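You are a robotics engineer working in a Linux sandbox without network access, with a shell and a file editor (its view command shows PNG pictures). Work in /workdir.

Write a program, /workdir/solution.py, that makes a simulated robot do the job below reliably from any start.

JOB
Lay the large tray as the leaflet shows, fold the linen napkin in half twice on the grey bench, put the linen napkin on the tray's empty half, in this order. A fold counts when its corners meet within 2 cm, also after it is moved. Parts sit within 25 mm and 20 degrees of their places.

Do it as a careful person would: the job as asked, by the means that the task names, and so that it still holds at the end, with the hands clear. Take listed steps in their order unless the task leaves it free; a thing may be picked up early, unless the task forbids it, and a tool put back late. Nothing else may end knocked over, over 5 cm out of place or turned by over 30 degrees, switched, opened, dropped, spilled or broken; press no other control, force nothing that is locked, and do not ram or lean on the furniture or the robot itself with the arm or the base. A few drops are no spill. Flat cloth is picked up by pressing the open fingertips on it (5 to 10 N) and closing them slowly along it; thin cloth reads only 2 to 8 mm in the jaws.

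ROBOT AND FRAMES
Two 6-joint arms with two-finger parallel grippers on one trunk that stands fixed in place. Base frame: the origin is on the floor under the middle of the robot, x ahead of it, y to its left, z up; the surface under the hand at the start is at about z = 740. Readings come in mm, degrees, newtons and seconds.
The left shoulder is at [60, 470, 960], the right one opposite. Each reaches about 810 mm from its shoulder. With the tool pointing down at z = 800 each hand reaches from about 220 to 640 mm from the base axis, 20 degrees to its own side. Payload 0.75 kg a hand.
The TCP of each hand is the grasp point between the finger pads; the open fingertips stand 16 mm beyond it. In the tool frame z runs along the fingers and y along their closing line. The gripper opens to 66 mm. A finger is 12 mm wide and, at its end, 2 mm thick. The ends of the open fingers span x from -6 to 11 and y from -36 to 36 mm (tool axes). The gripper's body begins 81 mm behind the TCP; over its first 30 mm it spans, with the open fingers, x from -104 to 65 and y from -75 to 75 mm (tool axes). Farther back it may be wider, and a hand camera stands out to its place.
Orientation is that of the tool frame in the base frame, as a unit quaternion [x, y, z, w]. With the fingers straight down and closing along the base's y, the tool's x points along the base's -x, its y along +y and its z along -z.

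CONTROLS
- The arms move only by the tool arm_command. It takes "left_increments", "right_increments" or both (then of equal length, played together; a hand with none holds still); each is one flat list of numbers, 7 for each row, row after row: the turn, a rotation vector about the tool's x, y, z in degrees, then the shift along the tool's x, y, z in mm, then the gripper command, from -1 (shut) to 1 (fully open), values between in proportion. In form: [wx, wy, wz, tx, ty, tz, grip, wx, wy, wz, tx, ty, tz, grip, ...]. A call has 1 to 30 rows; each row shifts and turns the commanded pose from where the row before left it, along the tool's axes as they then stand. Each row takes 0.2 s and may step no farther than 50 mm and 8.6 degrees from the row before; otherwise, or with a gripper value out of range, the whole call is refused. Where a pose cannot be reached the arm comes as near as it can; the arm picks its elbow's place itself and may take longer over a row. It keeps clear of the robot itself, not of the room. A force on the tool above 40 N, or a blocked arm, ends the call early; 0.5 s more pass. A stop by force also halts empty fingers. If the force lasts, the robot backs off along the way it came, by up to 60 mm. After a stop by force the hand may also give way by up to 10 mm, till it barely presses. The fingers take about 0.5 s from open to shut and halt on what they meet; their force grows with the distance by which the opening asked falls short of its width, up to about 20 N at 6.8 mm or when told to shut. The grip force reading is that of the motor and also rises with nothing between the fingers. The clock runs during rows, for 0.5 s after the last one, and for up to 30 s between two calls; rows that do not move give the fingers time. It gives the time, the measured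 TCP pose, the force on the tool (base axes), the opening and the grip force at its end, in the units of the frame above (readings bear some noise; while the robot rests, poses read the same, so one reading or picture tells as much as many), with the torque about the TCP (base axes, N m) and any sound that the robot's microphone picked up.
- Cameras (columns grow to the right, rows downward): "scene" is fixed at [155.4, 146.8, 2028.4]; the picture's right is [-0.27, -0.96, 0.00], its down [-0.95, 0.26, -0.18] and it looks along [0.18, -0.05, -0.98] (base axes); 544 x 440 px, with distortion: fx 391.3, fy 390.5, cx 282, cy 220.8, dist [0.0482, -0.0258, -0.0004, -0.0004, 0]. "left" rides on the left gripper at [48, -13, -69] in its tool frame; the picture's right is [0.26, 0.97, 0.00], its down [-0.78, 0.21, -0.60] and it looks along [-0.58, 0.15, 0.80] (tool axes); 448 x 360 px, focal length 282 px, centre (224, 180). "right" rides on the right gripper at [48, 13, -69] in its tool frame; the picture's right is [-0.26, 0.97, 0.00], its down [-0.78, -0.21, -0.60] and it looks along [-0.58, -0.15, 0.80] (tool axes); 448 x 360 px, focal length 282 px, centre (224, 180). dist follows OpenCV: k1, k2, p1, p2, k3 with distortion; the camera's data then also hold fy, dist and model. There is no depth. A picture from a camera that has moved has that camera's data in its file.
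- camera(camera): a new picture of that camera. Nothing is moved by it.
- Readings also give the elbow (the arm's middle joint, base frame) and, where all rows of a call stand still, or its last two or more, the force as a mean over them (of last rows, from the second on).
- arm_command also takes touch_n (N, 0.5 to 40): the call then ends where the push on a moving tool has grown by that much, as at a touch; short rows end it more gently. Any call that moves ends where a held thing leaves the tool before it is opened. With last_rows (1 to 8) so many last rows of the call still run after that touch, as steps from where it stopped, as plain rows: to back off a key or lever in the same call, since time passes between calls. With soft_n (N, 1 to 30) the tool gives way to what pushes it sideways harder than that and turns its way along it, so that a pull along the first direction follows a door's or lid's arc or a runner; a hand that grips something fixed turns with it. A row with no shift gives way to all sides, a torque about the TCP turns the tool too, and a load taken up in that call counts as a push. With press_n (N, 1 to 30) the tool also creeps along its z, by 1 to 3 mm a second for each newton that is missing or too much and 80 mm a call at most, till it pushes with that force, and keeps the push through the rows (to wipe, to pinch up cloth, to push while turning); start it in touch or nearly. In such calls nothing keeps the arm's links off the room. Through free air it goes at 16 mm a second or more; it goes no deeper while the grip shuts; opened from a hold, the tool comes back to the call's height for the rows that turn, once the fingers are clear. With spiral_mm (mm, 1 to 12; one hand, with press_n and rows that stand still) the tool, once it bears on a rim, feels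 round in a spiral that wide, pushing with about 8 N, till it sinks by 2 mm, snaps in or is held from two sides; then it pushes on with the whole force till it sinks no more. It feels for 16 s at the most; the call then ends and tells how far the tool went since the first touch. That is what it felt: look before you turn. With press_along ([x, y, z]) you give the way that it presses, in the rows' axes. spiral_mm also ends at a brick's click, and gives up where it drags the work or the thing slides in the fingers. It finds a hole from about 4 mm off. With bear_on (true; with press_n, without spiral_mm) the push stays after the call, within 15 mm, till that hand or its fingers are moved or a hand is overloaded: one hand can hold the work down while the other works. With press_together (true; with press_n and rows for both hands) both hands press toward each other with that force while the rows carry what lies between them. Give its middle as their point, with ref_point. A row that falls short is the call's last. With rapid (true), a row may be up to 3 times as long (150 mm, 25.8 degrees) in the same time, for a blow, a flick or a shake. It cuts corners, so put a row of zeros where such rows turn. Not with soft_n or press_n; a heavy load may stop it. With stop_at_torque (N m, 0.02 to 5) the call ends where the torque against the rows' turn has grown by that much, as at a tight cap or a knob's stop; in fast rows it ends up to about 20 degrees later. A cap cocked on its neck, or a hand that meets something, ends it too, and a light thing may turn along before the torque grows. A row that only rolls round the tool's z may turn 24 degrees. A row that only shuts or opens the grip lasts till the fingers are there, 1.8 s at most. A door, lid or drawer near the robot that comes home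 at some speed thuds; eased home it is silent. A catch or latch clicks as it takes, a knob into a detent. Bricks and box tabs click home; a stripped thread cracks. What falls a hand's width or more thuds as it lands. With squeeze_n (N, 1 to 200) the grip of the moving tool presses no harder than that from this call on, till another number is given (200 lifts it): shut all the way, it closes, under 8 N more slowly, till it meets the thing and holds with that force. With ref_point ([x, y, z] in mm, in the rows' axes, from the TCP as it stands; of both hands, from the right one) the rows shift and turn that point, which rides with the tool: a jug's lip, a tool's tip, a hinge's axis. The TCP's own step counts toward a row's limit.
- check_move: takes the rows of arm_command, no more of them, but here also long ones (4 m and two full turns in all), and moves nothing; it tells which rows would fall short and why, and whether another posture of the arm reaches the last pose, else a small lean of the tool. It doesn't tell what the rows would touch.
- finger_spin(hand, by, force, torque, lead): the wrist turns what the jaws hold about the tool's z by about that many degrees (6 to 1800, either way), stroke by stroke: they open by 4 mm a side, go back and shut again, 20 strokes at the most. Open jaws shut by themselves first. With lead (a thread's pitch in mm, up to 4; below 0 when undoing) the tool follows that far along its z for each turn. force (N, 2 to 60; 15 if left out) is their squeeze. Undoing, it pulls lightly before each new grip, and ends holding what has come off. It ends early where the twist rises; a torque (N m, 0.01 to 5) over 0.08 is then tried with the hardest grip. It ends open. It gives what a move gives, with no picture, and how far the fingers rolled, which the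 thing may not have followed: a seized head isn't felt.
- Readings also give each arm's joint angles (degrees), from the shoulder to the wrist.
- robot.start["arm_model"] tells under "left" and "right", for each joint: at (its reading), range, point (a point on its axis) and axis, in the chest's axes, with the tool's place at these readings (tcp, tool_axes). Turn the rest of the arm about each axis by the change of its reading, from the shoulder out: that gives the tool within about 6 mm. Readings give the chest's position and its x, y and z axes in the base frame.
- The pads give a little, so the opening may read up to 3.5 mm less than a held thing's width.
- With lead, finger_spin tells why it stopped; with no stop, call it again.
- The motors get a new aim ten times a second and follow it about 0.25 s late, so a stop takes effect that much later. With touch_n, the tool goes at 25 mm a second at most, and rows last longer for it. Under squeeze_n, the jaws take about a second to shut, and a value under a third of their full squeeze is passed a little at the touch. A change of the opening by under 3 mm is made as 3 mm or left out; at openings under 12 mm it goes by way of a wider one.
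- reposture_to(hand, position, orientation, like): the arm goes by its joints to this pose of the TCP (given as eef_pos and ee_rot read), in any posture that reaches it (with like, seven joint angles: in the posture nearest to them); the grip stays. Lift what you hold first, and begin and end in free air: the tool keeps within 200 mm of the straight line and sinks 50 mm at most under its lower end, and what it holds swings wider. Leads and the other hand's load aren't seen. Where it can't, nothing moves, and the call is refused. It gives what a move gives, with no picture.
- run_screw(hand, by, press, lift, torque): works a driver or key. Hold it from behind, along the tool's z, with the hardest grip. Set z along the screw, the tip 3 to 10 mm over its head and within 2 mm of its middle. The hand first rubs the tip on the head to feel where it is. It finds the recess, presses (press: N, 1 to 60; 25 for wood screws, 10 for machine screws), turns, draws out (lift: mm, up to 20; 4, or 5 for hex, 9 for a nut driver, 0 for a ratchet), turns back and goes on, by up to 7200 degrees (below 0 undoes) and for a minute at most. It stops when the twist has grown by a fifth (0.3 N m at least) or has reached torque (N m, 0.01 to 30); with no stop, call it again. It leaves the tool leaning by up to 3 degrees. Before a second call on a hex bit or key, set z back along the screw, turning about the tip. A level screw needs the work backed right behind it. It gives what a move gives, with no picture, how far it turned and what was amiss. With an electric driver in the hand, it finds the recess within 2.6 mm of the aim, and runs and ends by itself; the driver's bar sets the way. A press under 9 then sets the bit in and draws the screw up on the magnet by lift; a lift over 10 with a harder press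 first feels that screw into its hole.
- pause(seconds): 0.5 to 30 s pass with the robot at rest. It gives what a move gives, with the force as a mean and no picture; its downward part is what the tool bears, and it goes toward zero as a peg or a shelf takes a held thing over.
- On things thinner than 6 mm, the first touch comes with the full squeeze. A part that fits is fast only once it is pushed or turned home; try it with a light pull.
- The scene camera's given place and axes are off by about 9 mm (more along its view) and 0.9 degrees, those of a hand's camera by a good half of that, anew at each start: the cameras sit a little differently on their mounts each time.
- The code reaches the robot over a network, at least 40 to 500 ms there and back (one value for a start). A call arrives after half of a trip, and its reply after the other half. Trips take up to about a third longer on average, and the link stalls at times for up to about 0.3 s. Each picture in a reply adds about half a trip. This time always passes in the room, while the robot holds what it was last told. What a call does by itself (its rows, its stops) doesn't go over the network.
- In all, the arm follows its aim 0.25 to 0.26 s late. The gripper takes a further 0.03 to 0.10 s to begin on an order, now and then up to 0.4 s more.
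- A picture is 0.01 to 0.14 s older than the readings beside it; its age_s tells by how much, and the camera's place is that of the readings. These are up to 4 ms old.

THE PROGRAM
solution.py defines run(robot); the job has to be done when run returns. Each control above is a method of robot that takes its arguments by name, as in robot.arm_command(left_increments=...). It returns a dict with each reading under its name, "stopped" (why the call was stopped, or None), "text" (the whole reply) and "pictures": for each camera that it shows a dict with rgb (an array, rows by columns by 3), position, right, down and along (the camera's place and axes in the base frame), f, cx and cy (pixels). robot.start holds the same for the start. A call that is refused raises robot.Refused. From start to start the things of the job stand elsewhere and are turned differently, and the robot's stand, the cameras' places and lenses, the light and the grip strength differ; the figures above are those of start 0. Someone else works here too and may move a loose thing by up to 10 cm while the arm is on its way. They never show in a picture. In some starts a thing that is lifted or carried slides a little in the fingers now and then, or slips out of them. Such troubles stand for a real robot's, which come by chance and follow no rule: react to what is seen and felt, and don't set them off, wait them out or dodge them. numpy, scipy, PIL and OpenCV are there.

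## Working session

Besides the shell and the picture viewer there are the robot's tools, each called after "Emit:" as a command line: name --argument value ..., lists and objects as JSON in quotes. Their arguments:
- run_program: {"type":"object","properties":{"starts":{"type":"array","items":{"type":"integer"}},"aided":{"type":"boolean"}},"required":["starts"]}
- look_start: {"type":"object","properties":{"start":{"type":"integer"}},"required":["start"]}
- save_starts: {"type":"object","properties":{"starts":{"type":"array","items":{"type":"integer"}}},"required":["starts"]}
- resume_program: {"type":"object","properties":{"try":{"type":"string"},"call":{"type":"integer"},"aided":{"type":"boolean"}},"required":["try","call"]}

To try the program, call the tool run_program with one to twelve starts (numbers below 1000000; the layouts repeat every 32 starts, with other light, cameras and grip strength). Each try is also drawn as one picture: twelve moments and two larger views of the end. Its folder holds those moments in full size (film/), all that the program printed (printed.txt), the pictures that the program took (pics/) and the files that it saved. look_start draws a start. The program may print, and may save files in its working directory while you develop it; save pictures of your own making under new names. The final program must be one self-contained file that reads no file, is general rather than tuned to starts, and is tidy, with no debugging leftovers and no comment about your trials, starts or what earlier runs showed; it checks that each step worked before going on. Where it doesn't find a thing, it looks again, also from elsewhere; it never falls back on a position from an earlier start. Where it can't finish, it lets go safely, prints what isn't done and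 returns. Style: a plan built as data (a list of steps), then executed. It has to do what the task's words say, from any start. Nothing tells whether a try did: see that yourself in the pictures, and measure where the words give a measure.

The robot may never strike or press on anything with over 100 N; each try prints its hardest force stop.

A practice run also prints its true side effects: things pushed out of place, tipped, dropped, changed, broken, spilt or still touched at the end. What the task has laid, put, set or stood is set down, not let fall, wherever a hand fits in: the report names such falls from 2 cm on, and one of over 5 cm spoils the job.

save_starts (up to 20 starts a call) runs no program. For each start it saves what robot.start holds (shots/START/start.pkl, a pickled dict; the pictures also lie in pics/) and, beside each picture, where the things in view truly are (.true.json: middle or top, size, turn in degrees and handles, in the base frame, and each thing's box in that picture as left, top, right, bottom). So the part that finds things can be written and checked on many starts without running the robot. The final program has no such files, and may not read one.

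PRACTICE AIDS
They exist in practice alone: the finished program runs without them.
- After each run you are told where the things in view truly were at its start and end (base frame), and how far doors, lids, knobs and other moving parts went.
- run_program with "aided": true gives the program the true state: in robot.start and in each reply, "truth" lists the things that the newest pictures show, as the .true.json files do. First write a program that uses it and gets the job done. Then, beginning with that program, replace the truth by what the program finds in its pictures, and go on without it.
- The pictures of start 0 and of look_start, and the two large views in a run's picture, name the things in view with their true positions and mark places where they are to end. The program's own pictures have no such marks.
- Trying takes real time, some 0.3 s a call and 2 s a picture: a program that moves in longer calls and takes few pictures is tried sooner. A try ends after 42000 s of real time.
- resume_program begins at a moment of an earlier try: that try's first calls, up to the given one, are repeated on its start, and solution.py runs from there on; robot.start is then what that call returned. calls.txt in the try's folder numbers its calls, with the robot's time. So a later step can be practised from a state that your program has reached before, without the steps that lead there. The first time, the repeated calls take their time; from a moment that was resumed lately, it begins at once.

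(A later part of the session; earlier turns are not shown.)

```bash
cd /workdir && cat src/b_see.py src/c_things.py
```

```text
def ramp(values, low, high):
    return np.clip((values - low) / (high - low), 0, 1)


def closed(image, size):
    """The image with its dark gaps filled where they are narrower than size pixels."""
    return cv2.morphologyEx(image.astype(np.float32), cv2.MORPH_CLOSE, cv2.getStructuringElement(cv2.MORPH_ELLIPSE, (size, size)))


def colours(rgb):
    """How green, maroon, wooden, light and like a bright line each pixel is; NaN where the dark robot hides the view."""
    level = np.log(cv2.GaussianBlur(rgb, (0, 0), 0.6) + 4)
    light, tint = level.mean(2), level[..., ::2] - level[..., 1:2]
    plain = (np.linalg.norm(tint, axis=2) < 0.2) & (light > 4.4)
    plain |= not plain.any()
    red, blue = np.moveaxis(tint - np.median(tint[plain], axis=0), 2, 0)
    hidden = ndimage.binary_opening((light < 4.0) & (np.hypot(red, blue) < 0.16), iterations=2)
    unstriped, lines = closed(light, 11), light + closed(-light, 11)
    maps = {"green": ramp(-red - 0.4 * blue, 0.1, 0.3), "maroon": ramp(red, 0.15, 0.35) * ramp(blue, -0.15, 0),
            "wood": ramp(red - 0.5 * blue, 0.15, 0.35), "light": light * 4, "line": ramp(lines, 0.02, 0.1),
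            "cloth": np.maximum(unstriped, np.percentile(light[plain], 15)) * 4}
    hidden = ndimage.binary_dilation(hidden, iterations=2)
    return {name: np.where(hidden, np.nan, values) for name, values in maps.items()}


def grid(centre, reach, cell, z):
    xs, ys = (np.arange(-(r // cell), r // cell + 1) * cell + c for c, r in zip(centre[:2], np.broadcast_to(reach, 2)))
    return np.stack([*np.meshgrid(xs, ys, indexing="ij"), np.full((len(xs), len(ys)), z)], -1).reshape(-1, 3)


def rectangle(length, width, z=0.0):
    return vec((1, 1, 1), (-1, 1, 1), (-1, -1, 1), (1, -1, 1)) * vec(length / 2, width / 2, z)


def sides(corners, count, face=Z):
    """Points on the sides of a polygon that runs counter-clockwise round its face, and the ways out of it there."""
    ends = np.roll(corners, -1, axis=0)
    t = (np.arange(count)[:, None] + 0.5) / count
    points = corners[:, None] * (1 - t) + ends[:, None] * t
    return points.reshape(-1, 3), np.repeat(np.cross(unit(ends - corners), face), count, axis=0)


def circle(radius, z):
    out = polar(np.arange(0, 360, 10.0))
    return out * radius + Z * z, out


def contrast(view, colour, insides, outsides):
    """By how much, from -1 to 1, the colour is stronger at the first points than at the second."""
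    inside, outside = (sample(view.colours[colour], view.project(points)) for points in (insides, outsides))
    return np.nan_to_num(np.clip(inside - outside, -1, 1))


def fit(view, edges, places, yaws, step, slop):
    """Score, place and heading with which edges, given as (points, ways out, colour, weight), match the view best."""
    def score(places, yaw, depth):
        total = 0
        for points, outs, colour, weight in edges:
            shifts = (0, -depth - 6) if colour == "line" else (-depth, depth)
            ends = (places[:, None] + (points + outs * shift) @ spin(Z, yaw).T for shift in shifts)
            total += weight * contrast(view, colour, *ends).mean(1)
        return total / sum(abs(edge[3]) for edge in edges)

    def best(places, yaws, depth):
        scores = np.array([score(places, yaw, depth) for yaw in yaws])
        yaw, place = np.unravel_index(scores.argmax(), scores.shape)
        return scores.max(), places[place], yaws[yaw]

    places = places[np.isfinite(sample(view.rgb, view.project(places))[:, 0])]
    if not len(places):
        return 0.0, None, None
    _, place, yaw = best(places, yaws, step)
    pixel, turns = np.linalg.norm(place - view.origin) / view.lens[0, 0], np.ptp(yaws[:2]) * vec(0, -1, 1, -2, 2)
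    for scale in 0.5 ** np.arange(1, 5):
        _, place, yaw = best(grid(place, 2.1 * step * scale, step * scale, place[2]),
                             np.unique(yaw + turns * scale), max(step * scale, 0.8 * pixel, slop / 2))
    return score(place[None], yaw, max(slop, 1.5 * pixel))[0], place, yaw


class Trace:
    """Where, within reach pixels of an outline, the brightness falls most steeply from its left to its right."""

    def __init__(self, view, brightness, points, tangents, reach):
        pixels = view.project(points)
        ahead = unit(view.project(points + tangents) - pixels + 1e-9)
        self.normals = np.stack([-ahead[:, 1], ahead[:, 0]], 1)
        offsets = np.arange(-reach - 1, reach + 1.01, 0.25)
        profile = sample(brightness, pixels[:, None] + offsets[:, None] * self.normals[:, None])
        fall = np.nan_to_num((profile[:, :-8] - profile[:, 8:]) / np.nan_to_num(profile).max(1, keepdims=True).clip(1))
        peak = fall.argmax(1)
        self.pixels = pixels + offsets[4:-4][peak, None] * self.normals
        self.good = (fall.max(1) > 0.065) & (peak > 0) & (peak < fall.shape[1] - 1)

    def misfit(self, view, points):
        return ((view.project(points) - self.pixels) * self.normals).sum(1)[self.good]


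def register(view, brightness, points, tangents, reach, play=(20, 20, 20, 2, 2, 2)):
    """The view, shifted and turned by about play till an outline up to reach mm off lies on its edges, and their trace."""
    change, reach = np.zeros(6), reach * view.lens[0, 0] / np.linalg.norm(points.mean(0) - view.origin)
    for pixels in (max(4, reach), max(4, reach / 2), max(3, reach / 4), 2):
        trace = Trace(view.shifted(change), brightness, points, tangents, pixels)
        change = least_squares(lambda x: np.r_[trace.misfit(view.shifted(x), points), x / play],
                               change, loss="soft_l1", f_scale=0.4).x
    trace.good[trace.good] = np.abs(trace.misfit(view.shifted(change), points)) < 1.2
    return view.shifted(change), trace


def in_frame(poses, centre, yaw):
    """Takes poses from the own frame of a thing at this place into the base frame."""
    frame = spin(Z, yaw)
    return centre + (frame @ poses[0][..., None])[..., 0], frame @ poses[1]


def stages(*poses):
    """Joins the hover, near, hold and lifted poses of some holds, which are given by their fingertips."""
    tips, axes = (np.stack(np.broadcast_arrays(*part), 1) for part in zip(*poses))
    return tips - axes[..., 2] * TIP, axes


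class Thing:
    """Something on the bench: the middle of its foot and its heading, once it has been seen."""

    centre, yaw, rounding, hollow, symmetry, least = None, 0.0, 0.0, False, 180, 0.4
    distance, pitches, slop, dock, touch, free_turn = 280, (0, -15, 15), 2.5, 0, 24, 0

    def find(self, view, around, reach):
        """Score, foot and heading of what looks most like the thing within reach of a point."""
        return fit(view, self.edges(), grid(around, reach, self.step, around[2]), np.array(self.yaws, float), self.step, self.slop)

    def see(self, view, around, reach, level):
        """Takes the thing's place from a view, if it shows clearly there; level gives the height that it stands on."""
        score, centre, yaw = self.find(view, at_height(around, level(around)), reach)
        note("see", self.name, score, centre, yaw)  # dev
        if score < self.least:
            return False
        if level(centre) != centre[2]:
            _, centre, yaw = self.find(view, at_height(centre, level(centre)), 2 * self.step)
        self.centre = centre
        if len(self.yaws) > 1:
            self.yaw += wrap(yaw - self.yaw, self.symmetry)
        return True

    def still_there(self, view):
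        score, centre, _ = self.find(view, self.centre, 115)
        note("hover", self.name, score, centre - self.centre if score else None)  # dev
        return score > 0.08 and gap(centre, self.centre) < 9

    def sits(self, goal, yaw, leeway):
        askew = abs(wrap(self.yaw - yaw, self.symmetry))
        note("bring", self.name, self.centre, self.yaw, "goal", goal, "off", gap(self.centre, goal), askew)  # dev
        return gap(self.centre, goal) < self.tolerance + leeway and askew <= max(11 + leeway, self.free_turn)

    def blocks(self):
        return [Block(self.centre, self.yaw, self.size, self.centre[2] + self.height, self.rounding, self.hollow)]


class Leaflet(Thing):
    name, size, height, step, yaws, least = "leaflet", (195, 420), 265, 16, range(-24, 25, 4), 0.36
    distance, pitches, slop = 520, (25, 10, 35), 14

    def edges(self):
        """A white sheet that leans back and shows six pictures of the tray."""
        face, foot = spin(Y, -63.0), -X * self.size[0] / 2

        def patch(up, left, height, width, count):
            return sides(foot + (rectangle(height, width) + vec(up, left, 0)) @ face.T, count, face[:, 2])
        pictures = [patch(up, left, 56, 112, 2) for up in (62, 185) for left in (-135, 0, 135)]
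        return [(*patch(148, 0, 297, 420, 8), "light", 1), (*map(np.concatenate, zip(*pictures)), "wood", 3)]

    def blocks(self):
        return [Block(self.centre + polar(self.yaw) * 17 * k, self.yaw, (195 - 34 * k, 420), BENCH_Z + 67 * (k + 1)) for k in range(4)]


class Tray(Thing):
    name, size, height, rounding, hollow, floor = "tray", (266, 381), 16, 70, True, 8
    step, yaws, distance = 14, range(-90, 90, 6), 400

    def edges(self):
        quarter = vec((132, 35, 15), (128, 110, 15), (120, 137, 15), (95, 158, 15), (80, 178, 15), (55, 188, 15))
        half = np.r_[quarter, quarter[::-1] * vec(-1, 1, 1)]
        return [(*sides(np.r_[half, half * vec(-1, -1, 1)], 2), "wood", 1)]

    def spot(self, right, back):
        """A point on the tray's floor, given from its middle."""
        return self.centre + spin(Z, self.yaw) @ vec(back, -right, self.floor)


class Saucer(Thing):
    name, size, height, rounding, well = "saucer", (153, 153), 21, 76, 7
    step, yaws, symmetry, free_turn, least, distance = 10, [0], 30, 180, 0.35, 300
    opening, parting, squeeze, widths, tolerance, girth = 30, 24, 200, (1, 16), 11, 76

    def edges(self):
        return [(*circle(74, 20), "green", 1)]

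    def holds(self, laid=False):
        """One finger slides in under the rim; once lifted, the hand swings down so that the saucer hangs level."""
        around, roll, pitch = combos(range(0, 360, 15), (-90, 90), (50, 42))
        out, axes = polar(around), tool(around + 180, pitch, roll)
        tips = out * 64 + Z * 5.2 + tool(around + 180, pitch + 90)[..., 2] * self.opening / 2
        return stages((tips + out * 50 + Z * 55, axes), (tips + out * 17 + Z * (11 if laid else 3), axes), (tips, axes),
                      (tips + Z * 42, tool(around + 180, 64, roll))), (pitch - 50) / 4


class Cup(Thing):
    name, size, height, rounding = "cup", (104, 104), 63, 52
    step, yaws, symmetry, least, pitches = 6, [0], 360, 0.38, (-12, 18, 0)
    opening, parting, squeeze, widths, tolerance, girth, touch = 36, 24, 200, (1, 12), 9, 56, 8

    def edges(self):
        return [(*circle(50, 62.5), "line", 4), (*circle(52, 61), "light", 1), (*circle(52, 61), "green", -1)]

    def see(self, view, *where):
        """The cup counts as seen only with its handle, whose heading is the cup's."""
        if not super().see(view, *where):
            return False
        yaws, bow = np.arange(0, 360.0, 2), np.radians(np.arange(-90, 91, 15))
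        ring = np.c_[68 + 13 * np.cos(bow), 0 * bow, 37 + 14 * np.sin(bow)]
        points = [self.centre + ring @ np.swapaxes(spin(Z, yaws + aside), 1, 2) for aside in (0, -16, 16)]
        scores = sum(contrast(view, "green", points[0], beside).mean(1) for beside in points[1:]) / 2
        scores = ndimage.gaussian_filter1d(scores, 1.5, mode="wrap")
        note("handle", scores.max(), wrap(yaws[scores.argmax()]))  # dev
        if scores.max() > 0.28:
            self.yaw = wrap(yaws[scores.argmax()])
        return scores.max() > 0.28

    def blocks(self):
        return [*super().blocks(), Block(self.centre + polar(self.yaw) * 65, self.yaw, (40, 14), self.centre[2] + 56, 7)]

    def holds(self, laid=False):
        """The wall is pinched just under the rim, away from the handle."""
        around, roll, skew = combos(range(45, 316, 15), (-90, 90), (-66, -52, -36, -18, 0, 18, 36, 52, 66))
        axes, steep = (tool(around + 180, 13, roll) @ spin(Y, angle) for angle in (skew, np.clip(skew, -36, 36)))
        tips = polar(around) * 47.5 + Z * 55 + axes[..., 2] * TIP
        return stages((tips - steep[..., 2] * 75, axes), (tips - steep[..., 2] * 32, axes), (tips, axes),
                      (tips + Z * (68 if laid else 46), axes)), -np.abs(skew) / 18


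class Holder(Thing):
    name, size, height = "sugar holder", (40, 64), 24


class Sachet(Thing):
    """Its heading runs through its face while it stands in the holder, and along its length once it lies."""

    name, standing = "sugar sachet", True
    step, yaws, least, distance, pitches = 6, range(-90, 90, 12), 0.45, 260, (5, 20, -10)
    opening, parting, squeeze, widths, tolerance, girth, dock = 66, 58, 5, (42, 54), 13, 44, 35

    def __init__(self, holder):
        self.holder = holder

    size = property(lambda self: (6, 50) if self.standing else (72, 50))
    height = property(lambda self: 77 if self.standing else 5)
    hollow = property(lambda self: not self.standing)

    def edges(self):
        if not self.standing:
            return [(*sides(rectangle(*self.size, 3), 8), "maroon", 1)]
        points, outs = sides(vec((0, -25, 24), (0, 25, 24), (0, 25, 77), (0, -25, 77)), 8, X)
        return [(points[12:28], outs[12:28], "maroon", 2), (*sides(rectangle(*self.holder.size, 8), 5), "green", 1)]

    def see(self, view, around, reach, level):
        """It is looked for as it was last known, standing or lying, and then the other way."""
        for _ in range(2):
            if super().see(view, around, reach, level):
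                if self.standing:
                    self.holder.centre, self.holder.yaw = self.centre, self.yaw
                return True
            self.standing = not self.standing
        return False

    def holds(self, laid=False):
        """It is held by its side edges near one end, so that it can swing flat between the fingertips."""
        end, roll, pitch, skew, lean = combos((0, 180), (0, 180), range(5, 56, 10), (0, -10, 10, -20, 20), (25, 35))
        if self.standing and not laid:
            axes = spin(X, skew) @ tool(end, pitch, roll)
            tips, lift = Z * (63 - np.abs(skew[:, None]) * 0.4) + axes[..., 2] * 6, 42
        else:
            axes = tool(end, -lean, roll)
            tips, lift = polar(end) * 20 + Z * 4.5, 50
        fingers = axes[..., 2]
        liking = -np.abs(pitch + lean - 70) / 20 - np.abs(skew) / 5
        return stages((tips - fingers * 75, axes), (tips - fingers * 30, axes), (tips, axes), (tips + Z * lift, axes)), liking


class Napkin(Thing):
    """Its own y points to an open edge; once it is folded twice, its own x points to the second crease."""

    name, size, height, folds = "napkin", (NAPKIN_SIDE, NAPKIN_SIDE), 8, 0
    step, least, slop, distance, pitches = 12, 0.5, 7, 400, (-15, 0, -15)
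    sizes = [size], [(NAPKIN_SIDE, 122), (NAPKIN_SIDE, 100)], [(124, 124), (102, 124), (124, 102), (102, 102)]

    symmetry = property(lambda self: 180 if self.folds == 1 else 90)
    yaws = property(lambda self: self.yaw + np.arange(-self.symmetry / 2, self.symmetry / 2, 5))

    def edges(self):
        return [(*sides(rectangle(*self.size, 1), 12), "cloth", 1)]

    def outline(self, centre, yaw):
        """The corners of the napkin's ideal shape at a place."""
        return centre + rectangle(*self.size, 0.5 + self.folds) @ spin(Z, yaw).T

    @staticmethod
    def brightness(view):
        return np.exp(view.colours["cloth"] / 4)

    def see(self, view, *where):
        """It is looked for in narrower sizes too, since the creases take up more or less of the cloth."""
        for self.size in self.sizes[self.folds]:
            if super().see(view, *where) and self.measure(view):
                return True
        return False

    def measure(self, view):
        """Finds the corners that it really has, its rim where that lies flat and the middles of two opposite sides."""
        corners = ideal = self.outline(self.centre, self.yaw)
        for reach in (14, 7, 4):
            points, outs = sides(corners, 20)
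            trace = Trace(view, self.brightness(view), points, np.cross(Z, outs), reach * view.lens[0, 0] / self.distance)
            rim = view.onto(trace.pixels, ideal[0, 2])

            def moved(x):
                return ideal + np.c_[x.reshape(4, 2), np.zeros(4)]

            def misfit(x):
                points, outs = sides(moved(x), 20)
                return np.r_[((points - rim) * outs).sum(1)[trace.good], x / 30, (pdist(moved(x)) - pdist(ideal)) / 12]
            corners = moved(least_squares(misfit, (corners - ideal)[:, :2].ravel(), loss="soft_l1").x)
        to_creases = ((corners[3] - rim) @ polar(self.yaw + vec(-90, 0)).T)[:, :self.folds]
        flat = trace.good & (to_creases > 42).all(1)
        self.corners, self.rim, self.tangents = corners, rim[flat], np.cross(Z, outs)[flat]
        self.waist = np.median(np.where(trace.good[:, None], rim, points).reshape(4, 20, 3)[::2, 7:13], axis=1)
        note("corners", corners[:, :2].round(1).tolist(), trace.good.reshape(4, -1).sum(1))  # dev
        return trace.good.reshape(4, -1).sum(1).min() > 4 and flat.sum() > 9

    def as_seen(self, view, point):
        """Where a hand that has this view finds a point of the napkin; None if the napkin no longer lies there."""
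        shifted, trace = register(view, self.brightness(view), self.rim, self.tangents, 10, (20, 20, 3, 0.05, 0.05, 0.5))
        seen = at_height(view.origin + view.axes @ shifted.axes.T @ (point - shifted.origin), point[2])
        note("as seen", seen - point, int(trace.good.sum()), len(self.rim))  # dev
        return seen if trace.good.sum() > 9 and gap(seen, point) < 7 else None

    def tips(self, view):
        """The two corners of the layers that lie farthest apart, or None: the outline shows some, the stripes the top one."""
        corner, outward = self.corners[1], polar(self.yaw + 135)
        points = grid(corner, 64, 0.5, corner[2] - 1).reshape(257, 257, 3)
        rgb = sample(cv2.GaussianBlur(view.rgb, (0, 0), 0.6) + 0 * view.colours["light"][..., None], view.project(points))
        white, red = rgb.min(2), np.log((rgb[..., 0] + 4) / (rgb[..., 1] + 4))
        beside, shown, near = self.blocks()[0].beside(points), np.isfinite(white), gap(points, corner) < 54
        inside, outside = shown & (beside < -8), shown & near & (beside > 12)
        if min(inside.sum(), outside.sum()) < 500:
            return None
        bright = white > (np.median(white[inside]) + np.percentile(white[outside], 75)) / 2
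        parts = ndimage.label(near & bright)[0]
        cloth = ndimage.binary_fill_holes(closed(parts == np.bincount(parts.ravel(), parts.ravel() > 0).argmax(), 7))
        share = ndimage.gaussian_filter(np.where(shown, cloth, np.nan), 6, truncate=2)
        tips = points[cloth & (share < 0.425) & (gap(points, corner) < 36)]
        inside &= ndimage.binary_erosion(closed(bright, 15), iterations=12, border_value=1)
        parts = ndimage.label(inside & (red > np.percentile(red[inside], (50, 98)).mean()) if inside.any() else inside)[0]
        stripes = points[(parts > 0) & (np.bincount(parts.ravel())[parts] > 200)]
        if not len(tips) or not len(stripes):
            return None
        tips = np.r_[tips, [stripes[np.argmax(stripes @ outward)] + outward * 30.5]]
        self.dbg = tips[-1]  # dev
        return tips[list(np.unravel_index(gap(tips[:, None], tips).argmax(), (len(tips),) * 2))]
```

```bash
cd /workdir && cat src/d_table.py src/e_dishes.py
```

```text
def park_pose(arm):
    return vec(200, arm.shoulder[1], 1060), tool(0)


def viewpoint(arm, target, blocks, distance, swing, pitch):
    """A pose from which the hand's camera has the target in the open part of its picture."""
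    toward = heading(target - arm.shoulder)
    turned, lean, farther = combos((0, -20, 20, -40, 40), range(-25, 60, 5), (0, 50, 100))
    axes = spin(np.cross(Z, polar(toward)), -lean) @ tool(toward + swing + turned, pitch)
    position = target - axes @ unit(arm.mount[1] @ vec(0, -0.15, 1)) * (distance + farther[:, None]) - axes @ arm.mount[0]
    eases = np.minimum(ease(arm, position, axes, blocks) - 3, (position[:, 2] - BENCH_Z - 60) / 4)
    best = np.argmax(np.minimum(eases, ENOUGH) - np.abs(turned) / 20 - np.abs(lean) / 10 - farther / 25)
    return position[best], axes[best]


class Table:
    """What is known about the bench and the things on it, and the ways of looking at them."""

    MIDDLE, REACH = vec(540, -80, BENCH_Z), (310, 660)

    def __init__(self, rig):
        self.rig = rig
        self.tray, self.leaflet, self.saucer, self.cup, self.holder, self.napkin = Tray(), Leaflet(), Saucer(), Cup(), Holder(), Napkin()
        self.sachet = Sachet(self.holder)
        self.solids = self.leaflet, self.tray, self.saucer, self.cup, self.sachet, self.holder
        self.front = None

    def blocks(self, but=None):
        return [block for thing in self.solids if thing is not but and thing.centre is not None for block in thing.blocks()]

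    def level(self, thing, point):
        """The height of what the thing would stand on at this point."""
        tray, saucer = self.tray, self.saucer
        on_tray = thing is not tray and tray.centre is not None and tray.blocks()[0].beside(point) < 0
        on_saucer = thing is self.cup and saucer.centre is not None and gap(point, saucer.centre) < 45
        return BENCH_Z + tray.floor * on_tray + saucer.well * on_saucer

    def free_spots(self, thing):
        """Spots between the arms that have room for the thing, the handiest first."""
        spots = grid((430, 0), (140, 240), 20.0, BENCH_Z)
        radius = thing.size[0] / 2 + 25 * (thing is self.cup)
        room = np.min([spots[:, 0] - self.front, *[block.beside(spots) for block in self.blocks(thing)]], axis=0) - radius
        reach = np.max([gap(spots, arm.shoulder) for arm in self.rig.arms], axis=0)
        off_cloth = np.minimum(self.napkin.blocks()[0].beside(spots), radius)
        chosen = [spot for spot in [self.tray.spot(-85, 0)] if gap(spot, self.rig.left.shoulder) < 700]
        for index in np.argsort(np.abs(reach - 600) / 3 - np.minimum(room, 60) - np.maximum(off_cloth, 0) / 2):
            if room[index] > 8 and all(gap(spots[index], spot) > 70 for spot in chosen):
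                chosen.append(spots[index])
        return chosen[:8]

    def park(self, *arms):
        away = {arm: park_pose(arm) for arm in arms if np.linalg.norm(arm.pose[0] - park_pose(arm)[0]) > 30}
        if away:
            self.rig.travel(away, self.blocks(), rest=2)

    def send(self, arm, pose, opening=66):
        """Takes one hand to a pose in free air, with the other one out of its way."""
        self.park(self.rig.other(arm))
        arm.grip = opening / 33 - 1
        for _ in range(2):
            if not self.rig.travel({arm: pose}, self.blocks(), rest=3):
                return
            self.rig.move(arm, arm.pose[0] + Z * 40)
        raise Trouble(f"the {arm.name} hand met something on its way")

    def look_at(self, point, distance, swing, pitch):
        """A view of the point from the hand that is to work there."""
        arm = self.rig.right if gap(point, self.rig.right.shoulder) < 700 or point[1] < 0 else self.rig.left
        self.send(arm, viewpoint(arm, point, self.blocks(), distance, swing, pitch))
        return self.rig.look(arm)

    def overview(self):
        self.park(*self.rig.arms)
        return self.rig.look()

    def see(self, thing, view, around, reach):
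        return thing.see(view, around, reach, lambda point: self.level(thing, point))

    def spots(self, thing, view, around, reach):
        """Whether the view shows where the thing is, if not yet all about it."""
        before = thing.centre
        self.see(thing, view, around, reach)
        return thing.centre is not before

    def search(self, thing, overview):
        """Looks for a thing all over the bench: in the overview, then from the hands."""
        if self.spots(thing, overview, self.MIDDLE, self.REACH):
            return
        for x, y in ((640, -330), (420, -330), (640, 0), (420, 0), (640, 330), (420, 330)):
            point = vec(x, y, BENCH_Z)
            if self.spots(thing, self.look_at(point, 480, 0, thing.pitches[0]), point, 280):
                return
        raise Trouble(f"the {thing.name} is nowhere to be seen")

    def locate(self, thing):
        """Takes a close look at a thing, from other sides too, and searches for it if it has gone; returns the view."""
        TAG[0] = "locate " + thing.name  # dev
        for again in (False, True):
            if again:
                self.search(thing, self.overview())
            for swing, pitch in zip((0, 35, -35), thing.pitches):
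                view = self.look_at(thing.centre + Z * thing.height / 2, thing.distance, swing, pitch)
                if self.see(thing, view, thing.centre, 130):
                    report(self, thing)  # dev
                    return view
        raise Trouble(f"the {thing.name} cannot be made out")


class Sighting:
    """The napkin's edges in an uncalibrated picture, with the joint angles at which a hand took it."""

    def __init__(self, rig, arm, napkin):
        self.arm, self.angles = arm, arm and arm.angles
        self.view = rig.picture(arm.name if arm else "scene")
        score, centre, yaw = fit(self.view, napkin.edges(), grid(napkin.centre, 130, 20, BENCH_Z), np.arange(0, 90.0, 6), 24, 24)
        self.clear = score > 0.35
        if self.clear:
            points, outs = sides(napkin.outline(centre, napkin.yaw + wrap(yaw - napkin.yaw, 90)), 30)
            self.trace = register(self.view, napkin.brightness(self.view), points, np.cross(Z, outs), 32)[1]
            self.clear = np.sort(self.trace.good.reshape(4, -1).sum(1))[1] > 5 and self.trace.good.sum() > 45
        note("sighting", score, centre, yaw, self.clear)  # dev

    def calibrated(self, errors):
        return self.arm.calibrated(self.view, self.angles, errors) if self.arm else self.view.shifted(errors)


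def fingertips(arm):
    """Points in the tool frame on the outline that the open fingertips show the hand's camera, and the way along it."""
    far = vec((-5.9, 33, -2), (-2.0, 33, 16.2), (8.1, 33, 16.2), (13.9, 33, -2))
    near = vec((15.0, -33, -2), (8.1, -33, 16.4), (-2.3, -33, 16.5), (-4.2, -33, -2))
    starts, ends = (np.r_[far[part], near[part]] * vec(1, arm.side, 1) for part in (slice(0, 3), slice(1, 4)))
    t = np.linspace(0.2, 0.8, 6)[:, None, None]
    return (starts + (ends - starts) * t).reshape(-1, 3), np.tile(unit(ends - starts) * arm.side, (6, 1))


def fit_calibration(rig, napkin, sightings):
    """Joint offsets, camera mounts, the scene camera's place and the napkin's; and each sighting's misfit in pixels."""
    spread = np.r_[np.tile([0.7, 0.3, 0.3, 2.5, 1.5, 3, 5, 5, 5, 0.4, 0.4, 0.4], 2), 6, 6, 10, 0.6, 0.6, 0.6]
    own = {rig.left: slice(0, 12), rig.right: slice(12, 24), None: slice(24, 30)}
    views = {arm: [s.view for s in sightings if s.arm is arm] for arm in rig.arms}
    fingers = {}

    def misfits(x):
        points = sides(napkin.outline(napkin.centre + vec(*x[30:32], 0), napkin.yaw + x[32]), 30)[0]
        return ([s.trace.misfit(s.calibrated(x[own[s.arm]]), points) for s in sightings]
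                + [trace.misfit(arm.mounted(views[arm][0], x[own[arm]]), fingertips(arm)[0]) for arm, trace in fingers.items()])

    def solve(x):
        return least_squares(lambda x: np.concatenate([*misfits(x), x[:30] / spread]), x, loss="soft_l1").x

    x = solve(np.zeros(33))
    note("napkin only", x, [round(np.sqrt(np.mean(m ** 2)), 2) for m in misfits(x)])  # dev
    for arm in rig.arms:
        brightest = np.max([cv2.GaussianBlur(view.rgb.mean(2), (0, 0), 0.7) for view in views[arm]], axis=0)
        trace = register(arm.mounted(views[arm][0], x[own[arm]]), brightest, *fingertips(arm), 6)[1]
        if trace.good.sum() > 27:
            fingers[arm] = trace
    x = solve(x)
    note("with fingers", x, [round(np.sqrt(np.mean(m ** 2)), 2) for m in misfits(x)], [int(t.good.sum()) for t in fingers.values()])  # dev
    return x, vec(*[np.sqrt(np.mean(m ** 2)) for m in misfits(x)[:len(sightings)]])


def calibrate(table):
    """Finds the errors of both arms and of all cameras from pictures of the napkin lying still."""
    rig, napkin = table.rig, table.napkin
    for _ in range(3):
        overview = table.overview()
        table.search(napkin, overview)
        table.spots(table.leaflet, overview, table.MIDDLE, table.REACH)
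        table.park(*rig.arms)
        TAG[0] = "calibrate"  # dev
        sightings = [Sighting(rig, None, napkin)]
        for arm in rig.arms:
            for swing, pitch in ((0, 28), (60, 0), (0, 0), (-60, 0), (20, -18)):
                table.send(arm, viewpoint(arm, napkin.centre, table.blocks(), 400, swing * arm.side, pitch))
                sightings.append(Sighting(rig, arm, napkin))
        table.park(*rig.arms)
        first, last = sightings[0], Sighting(rig, None, napkin)
        if first.clear and last.clear and np.median(np.linalg.norm(first.trace.pixels - last.trace.pixels, axis=1)) > 1.5:
            continue
        sightings = [s for s in sightings if s.clear]
        while all(sum(s.arm is arm for s in sightings) > 2 for arm in rig.arms):
            x, misfits = fit_calibration(rig, napkin, sightings)
            if misfits.max() < 0.7:
                rig.left.errors, rig.right.errors, rig.scene_error = x[:12], x[12:24], x[24:30]
                napkin.centre, napkin.yaw = napkin.centre + vec(*x[30:32], 0), napkin.yaw + x[32]
                return
            del sightings[misfits.argmax()]
    raise Trouble("the pictures of the napkin do not agree")


def front_edge(table):
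    """The x of the bench's front edge: the last long step in brightness between the robot and the tray."""
    tray = table.tray
    nearest = tray.centre[0] - tray.size[0] / 2
    TAG[0] = "front"  # dev
    for aside, pitch in ((60, -25), (-40, -15), (140, -35)):
        view = table.look_at(vec(nearest - 30, tray.centre[1] + aside, BENCH_Z), 330, 0, pitch)
        strip = grid((nearest - 68, tray.centre[1] + aside), (55, 150), 2.5, BENCH_Z).reshape(45, -1, 3)
        light = np.log(sample(view.rgb.mean(2), view.project(strip)) + 4)
        steps = np.abs(np.nan_to_num(np.clip(light[3:] - light[:-3], -0.3, 0.3)).mean(1))
        note("front", strip[np.flatnonzero(steps >= 0.7 * steps.max())[-1], 0, 0], steps.max(), (steps * 100).astype(int))  # dev
        if steps.max() > 0.07:
            return strip[np.flatnonzero(steps > 0.7 * steps.max())[-1], 0, 0] - 3
    return nearest - 30


def survey(table):
    """Finds every thing, and the front edge of the bench."""
    TAG[0] = "survey"  # dev
    overview = table.overview()
    for thing in table.solids[:-1]:
        table.search(thing, overview)
    table.locate(table.leaflet)
    table.locate(table.tray)
    table.front = front_edge(table)


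def lower(rig, arm, pose, touch):
    """Takes a held thing down to the pose, or as far as it goes; a single stop may be just the joints' friction."""
    stalls = 0
    while stalls < 2:
        before = arm.pose[0]
        if not rig.follow({arm: [pose]}, step=6, swing=2.5, rest=2, touch_n=touch):
            break
        stalls = stalls + 1 if np.linalg.norm(arm.pose[0] - pose[0]) > np.linalg.norm(before - pose[0]) - 3 else 0
        note("touch", arm.pose[0] - pose[0], arm.force, stalls, rig.reply["stopped"])  # dev


def hold_eases(arm, thing, holds, centre, yaws, blocks):
    """The ease of each hold (second axis) on a thing at this centre with each heading (first axis)."""
    return ease(arm, *in_frame(holds, centre, yaws[:, None, None]), blocks, thing.parting).min(-1)


class Transfer:
    """One hand's way of taking a thing to a place."""

    def __init__(self, arm, thing, goal, yaws, blocks):
        self.arm, self.thing, self.goal, self.start = arm, thing, goal, (thing.centre, thing.yaw)
        (taken, liking), (laid, _) = thing.holds(), thing.holds(laid=True)
        taking, putting = hold_eases(arm, thing, taken, thing.centre, vec(thing.yaw), blocks), hold_eases(arm, thing, laid, goal, yaws, blocks)
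        ends, turns = np.minimum(taking, putting), wrap(yaws - thing.yaw)
        merit = (np.minimum(taking, ENOUGH) + np.minimum(putting, ENOUGH)) / 2 + liking - np.abs(turns)[:, None] / 120
        pick, detour, bulge = combos(np.argsort(-merit - np.minimum(ends, 5), axis=None)[:24], (0, 1), range(-150, 151, 50))
        yaw, hold = np.unravel_index(pick.astype(int), merit.shape)
        turns = turns[yaw] - 360 * detour * np.sign(turns[yaw])
        t = np.linspace(0, 1, 13)[:, None, None]
        across = np.cross(Z, polar(heading(goal - thing.centre)))
        centres = thing.centre + (goal - X * thing.dock - thing.centre) * t + across * bulge[:, None] * 4 * t * (1 - t)
        lifted, lowered = [[part[hold, 3] for part in poses] for poses in (taken, laid)]
        swing = turn_of(np.swapaxes(lifted[1], 1, 2) @ lowered[1])
        way = in_frame((lifted[0] + (lowered[0] - lifted[0]) * t, lifted[1] @ np.array([turn(swing * share) for share in t])),
                       centres, thing.yaw + turns * t[..., 0])
        passed = [block for block in blocks if block.top > BENCH_Z + 20 and block.beside(np.array([thing.centre, goal])).min() > 0]
        room = [(block.beside(centres[1:-1]).min(0) - thing.girth + 4) / 2 for block in passed]
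        passing = np.min([ease(arm, *way, blocks, thing.parting).min(0), *room], axis=0)
        smooth = np.abs(np.diff(arm.joints(*way), axis=0)).max((0, 2)) < 45
        eases = np.where(smooth, np.minimum(ends[yaw, hold], passing), -99)
        best = np.argmax(np.minimum(eases, 6) + np.minimum(passing, 12) / 2 + merit[yaw, hold] - detour - np.abs(bulge) / 100)
        note("passing", passing[best], ends[yaw, hold][best], bulge[best], detour[best])  # dev
        self.ease, self.yaw = eases[best], yaws[yaw[best]]
        self.taking = list(zip(*in_frame([part[hold[best]] for part in taken], *self.start)))
        self.way = list(zip(*[part[:, best] for part in way]))
        self.putting = list(zip(*in_frame([part[hold[best]] for part in laid], goal, self.yaw)))

    def run(self, rig):
        """Goes on from the hover pose; whatever happens, it ends with an empty hand above the bench."""
        arm, thing = self.arm, self.thing
        (hover, near, hold, lifted), (clear, away, laid, _) = self.taking, self.putting
        stopped = rig.follow({arm: [hover, near]}, step=20) or rig.follow({arm: [hold]}, step=7)
        if not stopped:
            rig.jaws([arm], 0, rest=4, squeeze_n=thing.squeeze)
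        snap(rig, "shut", arm.name); show(rig, "shut", arm)  # dev
        if stopped or not thing.widths[0] < arm.width < thing.widths[1]:
            return self.let_go(rig, near, hover)
        thing.standing = False
        stopped = rig.follow({arm: [lifted]}, step=9, swing=3, rest=0) or rig.follow({arm: self.way[1:]}, step=22, swing=5)
        snap(rig, "over", arm.name); show(rig, "over", arm)  # dev
        if stopped:
            position, axes = arm.pose
            thing.centre = at_height(position, BENCH_Z)
            if arm.width > thing.widths[0] and arm.grip_force > 2:
                lower(rig, arm, (at_height(position, hold[0][2]), axes), thing.touch)
            return self.let_go(rig, (arm.pose[0] - axes[:, 2] * 25, axes), (position - axes[:, 2] * 50 + Z * 30, axes))
        lower(rig, arm, laid, thing.touch)
        snap(rig, "down", arm.name); show(rig, "down", arm)  # dev
        thing.centre, thing.yaw = self.goal, self.yaw
        return self.let_go(rig, away, clear)

    def let_go(self, rig, *poses):
        rig.jaws([self.arm], self.thing.parting, squeeze_n=200)
        rig.follow({self.arm: poses[:1]}, step=8, rest=0)
        rig.follow({self.arm: poses[1:]}, step=20, rest=0)


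def plan_transfer(table, thing, goal, yaw, direct):
    """The transfer that takes a thing to its goal or, where no hand reaches both, to a spot where the other takes over."""
    rig, blocks = table.rig, table.blocks(thing)
    yaws = yaw + np.arange(0, 360, thing.symmetry)
    giver, taker = (min(rig.arms, key=lambda arm: gap(arm.shoulder, point)) for point in (thing.centre, goal))
    best = Transfer(taker, thing, goal, yaws, blocks)
    rating = best.ease + 4.5 * (direct or giver is taker)
    holds, turns = thing.holds(laid=True)[0], thing.yaw + np.arange(0, 360, 30)
    at_goal = hold_eases(taker, thing, holds, goal, yaws, blocks).max(0)
    for spot in table.free_spots(thing):
        if rating > 5:
            break
        onward = np.minimum(hold_eases(taker, thing, holds, spot, turns, blocks), np.minimum(at_goal + 3, ENOUGH)).max(1)
        if onward.max() > rating:
            first = Transfer(giver, thing, spot, turns[onward > onward.max() - 1], blocks)
            if min(first.ease, onward.max()) > rating:
                best, rating = first, min(first.ease, onward.max())
    if best.ease < 0:
        raise Trouble(f"no hand can take the {thing.name} from where it is")
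    return best


def first_amiss(table, parts, leeway):
    """The first of the parts, given as (thing, its place), that is not seen to sit at its place, and that place."""
    *earlier, (latest, _) = parts
    table.locate(latest)
    view = table.locate(table.tray) if table.level(latest, latest.centre) > BENCH_Z else None
    for thing, place in earlier:
        if view and not thing.still_there(view):
            table.locate(thing)
    for thing, place in parts:
        if not thing.sits(*place(table), leeway if thing is latest else 6):
            return thing, *place(table)
    return None


def lay(table, *parts):
    """Sets the last of the parts at its place, and corrects it and the earlier ones till all are seen to sit right."""
    rig, cup, doubted, relayed = table.rig, table.cup, None, {table.sachet}
    for attempt in range(12):
        amiss = first_amiss(table, parts, np.clip(attempt - 3, 0, 6))
        if not amiss:
            return
        thing, goal, yaw = amiss
        if thing is table.saucer and gap(cup.centre, thing.centre) < 110:
            spots = [spot for spot in (table.tray.spot(-85, 0), *table.free_spots(cup)) if gap(spot, thing.centre) > 145]
            thing, goal, yaw = cup, spots[0], cup.yaw
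        transfer = plan_transfer(table, thing, goal, yaw, thing in relayed)
        note("plan", thing.name, transfer.arm.name, transfer.goal, transfer.yaw, "ease", transfer.ease, "tool", transfer.taking[2][1][:, 2].round(2).tolist(), transfer.putting[2][1][:, 2].round(2).tolist())  # dev
        table.send(transfer.arm, transfer.taking[0], thing.opening)
        TAG[0] = "hover " + thing.name  # dev
        if thing.still_there(rig.look(transfer.arm)) or doubted is not None and gap(doubted, thing.centre) < 4:
            transfer.run(rig)
            doubted = None
            relayed |= set() if transfer.goal is goal else {thing}
        else:
            doubted = thing.centre
        if thing is not parts[-1][0]:
            table.locate(thing)
    raise Trouble(f"the {thing.name} does not sit at its place")
```

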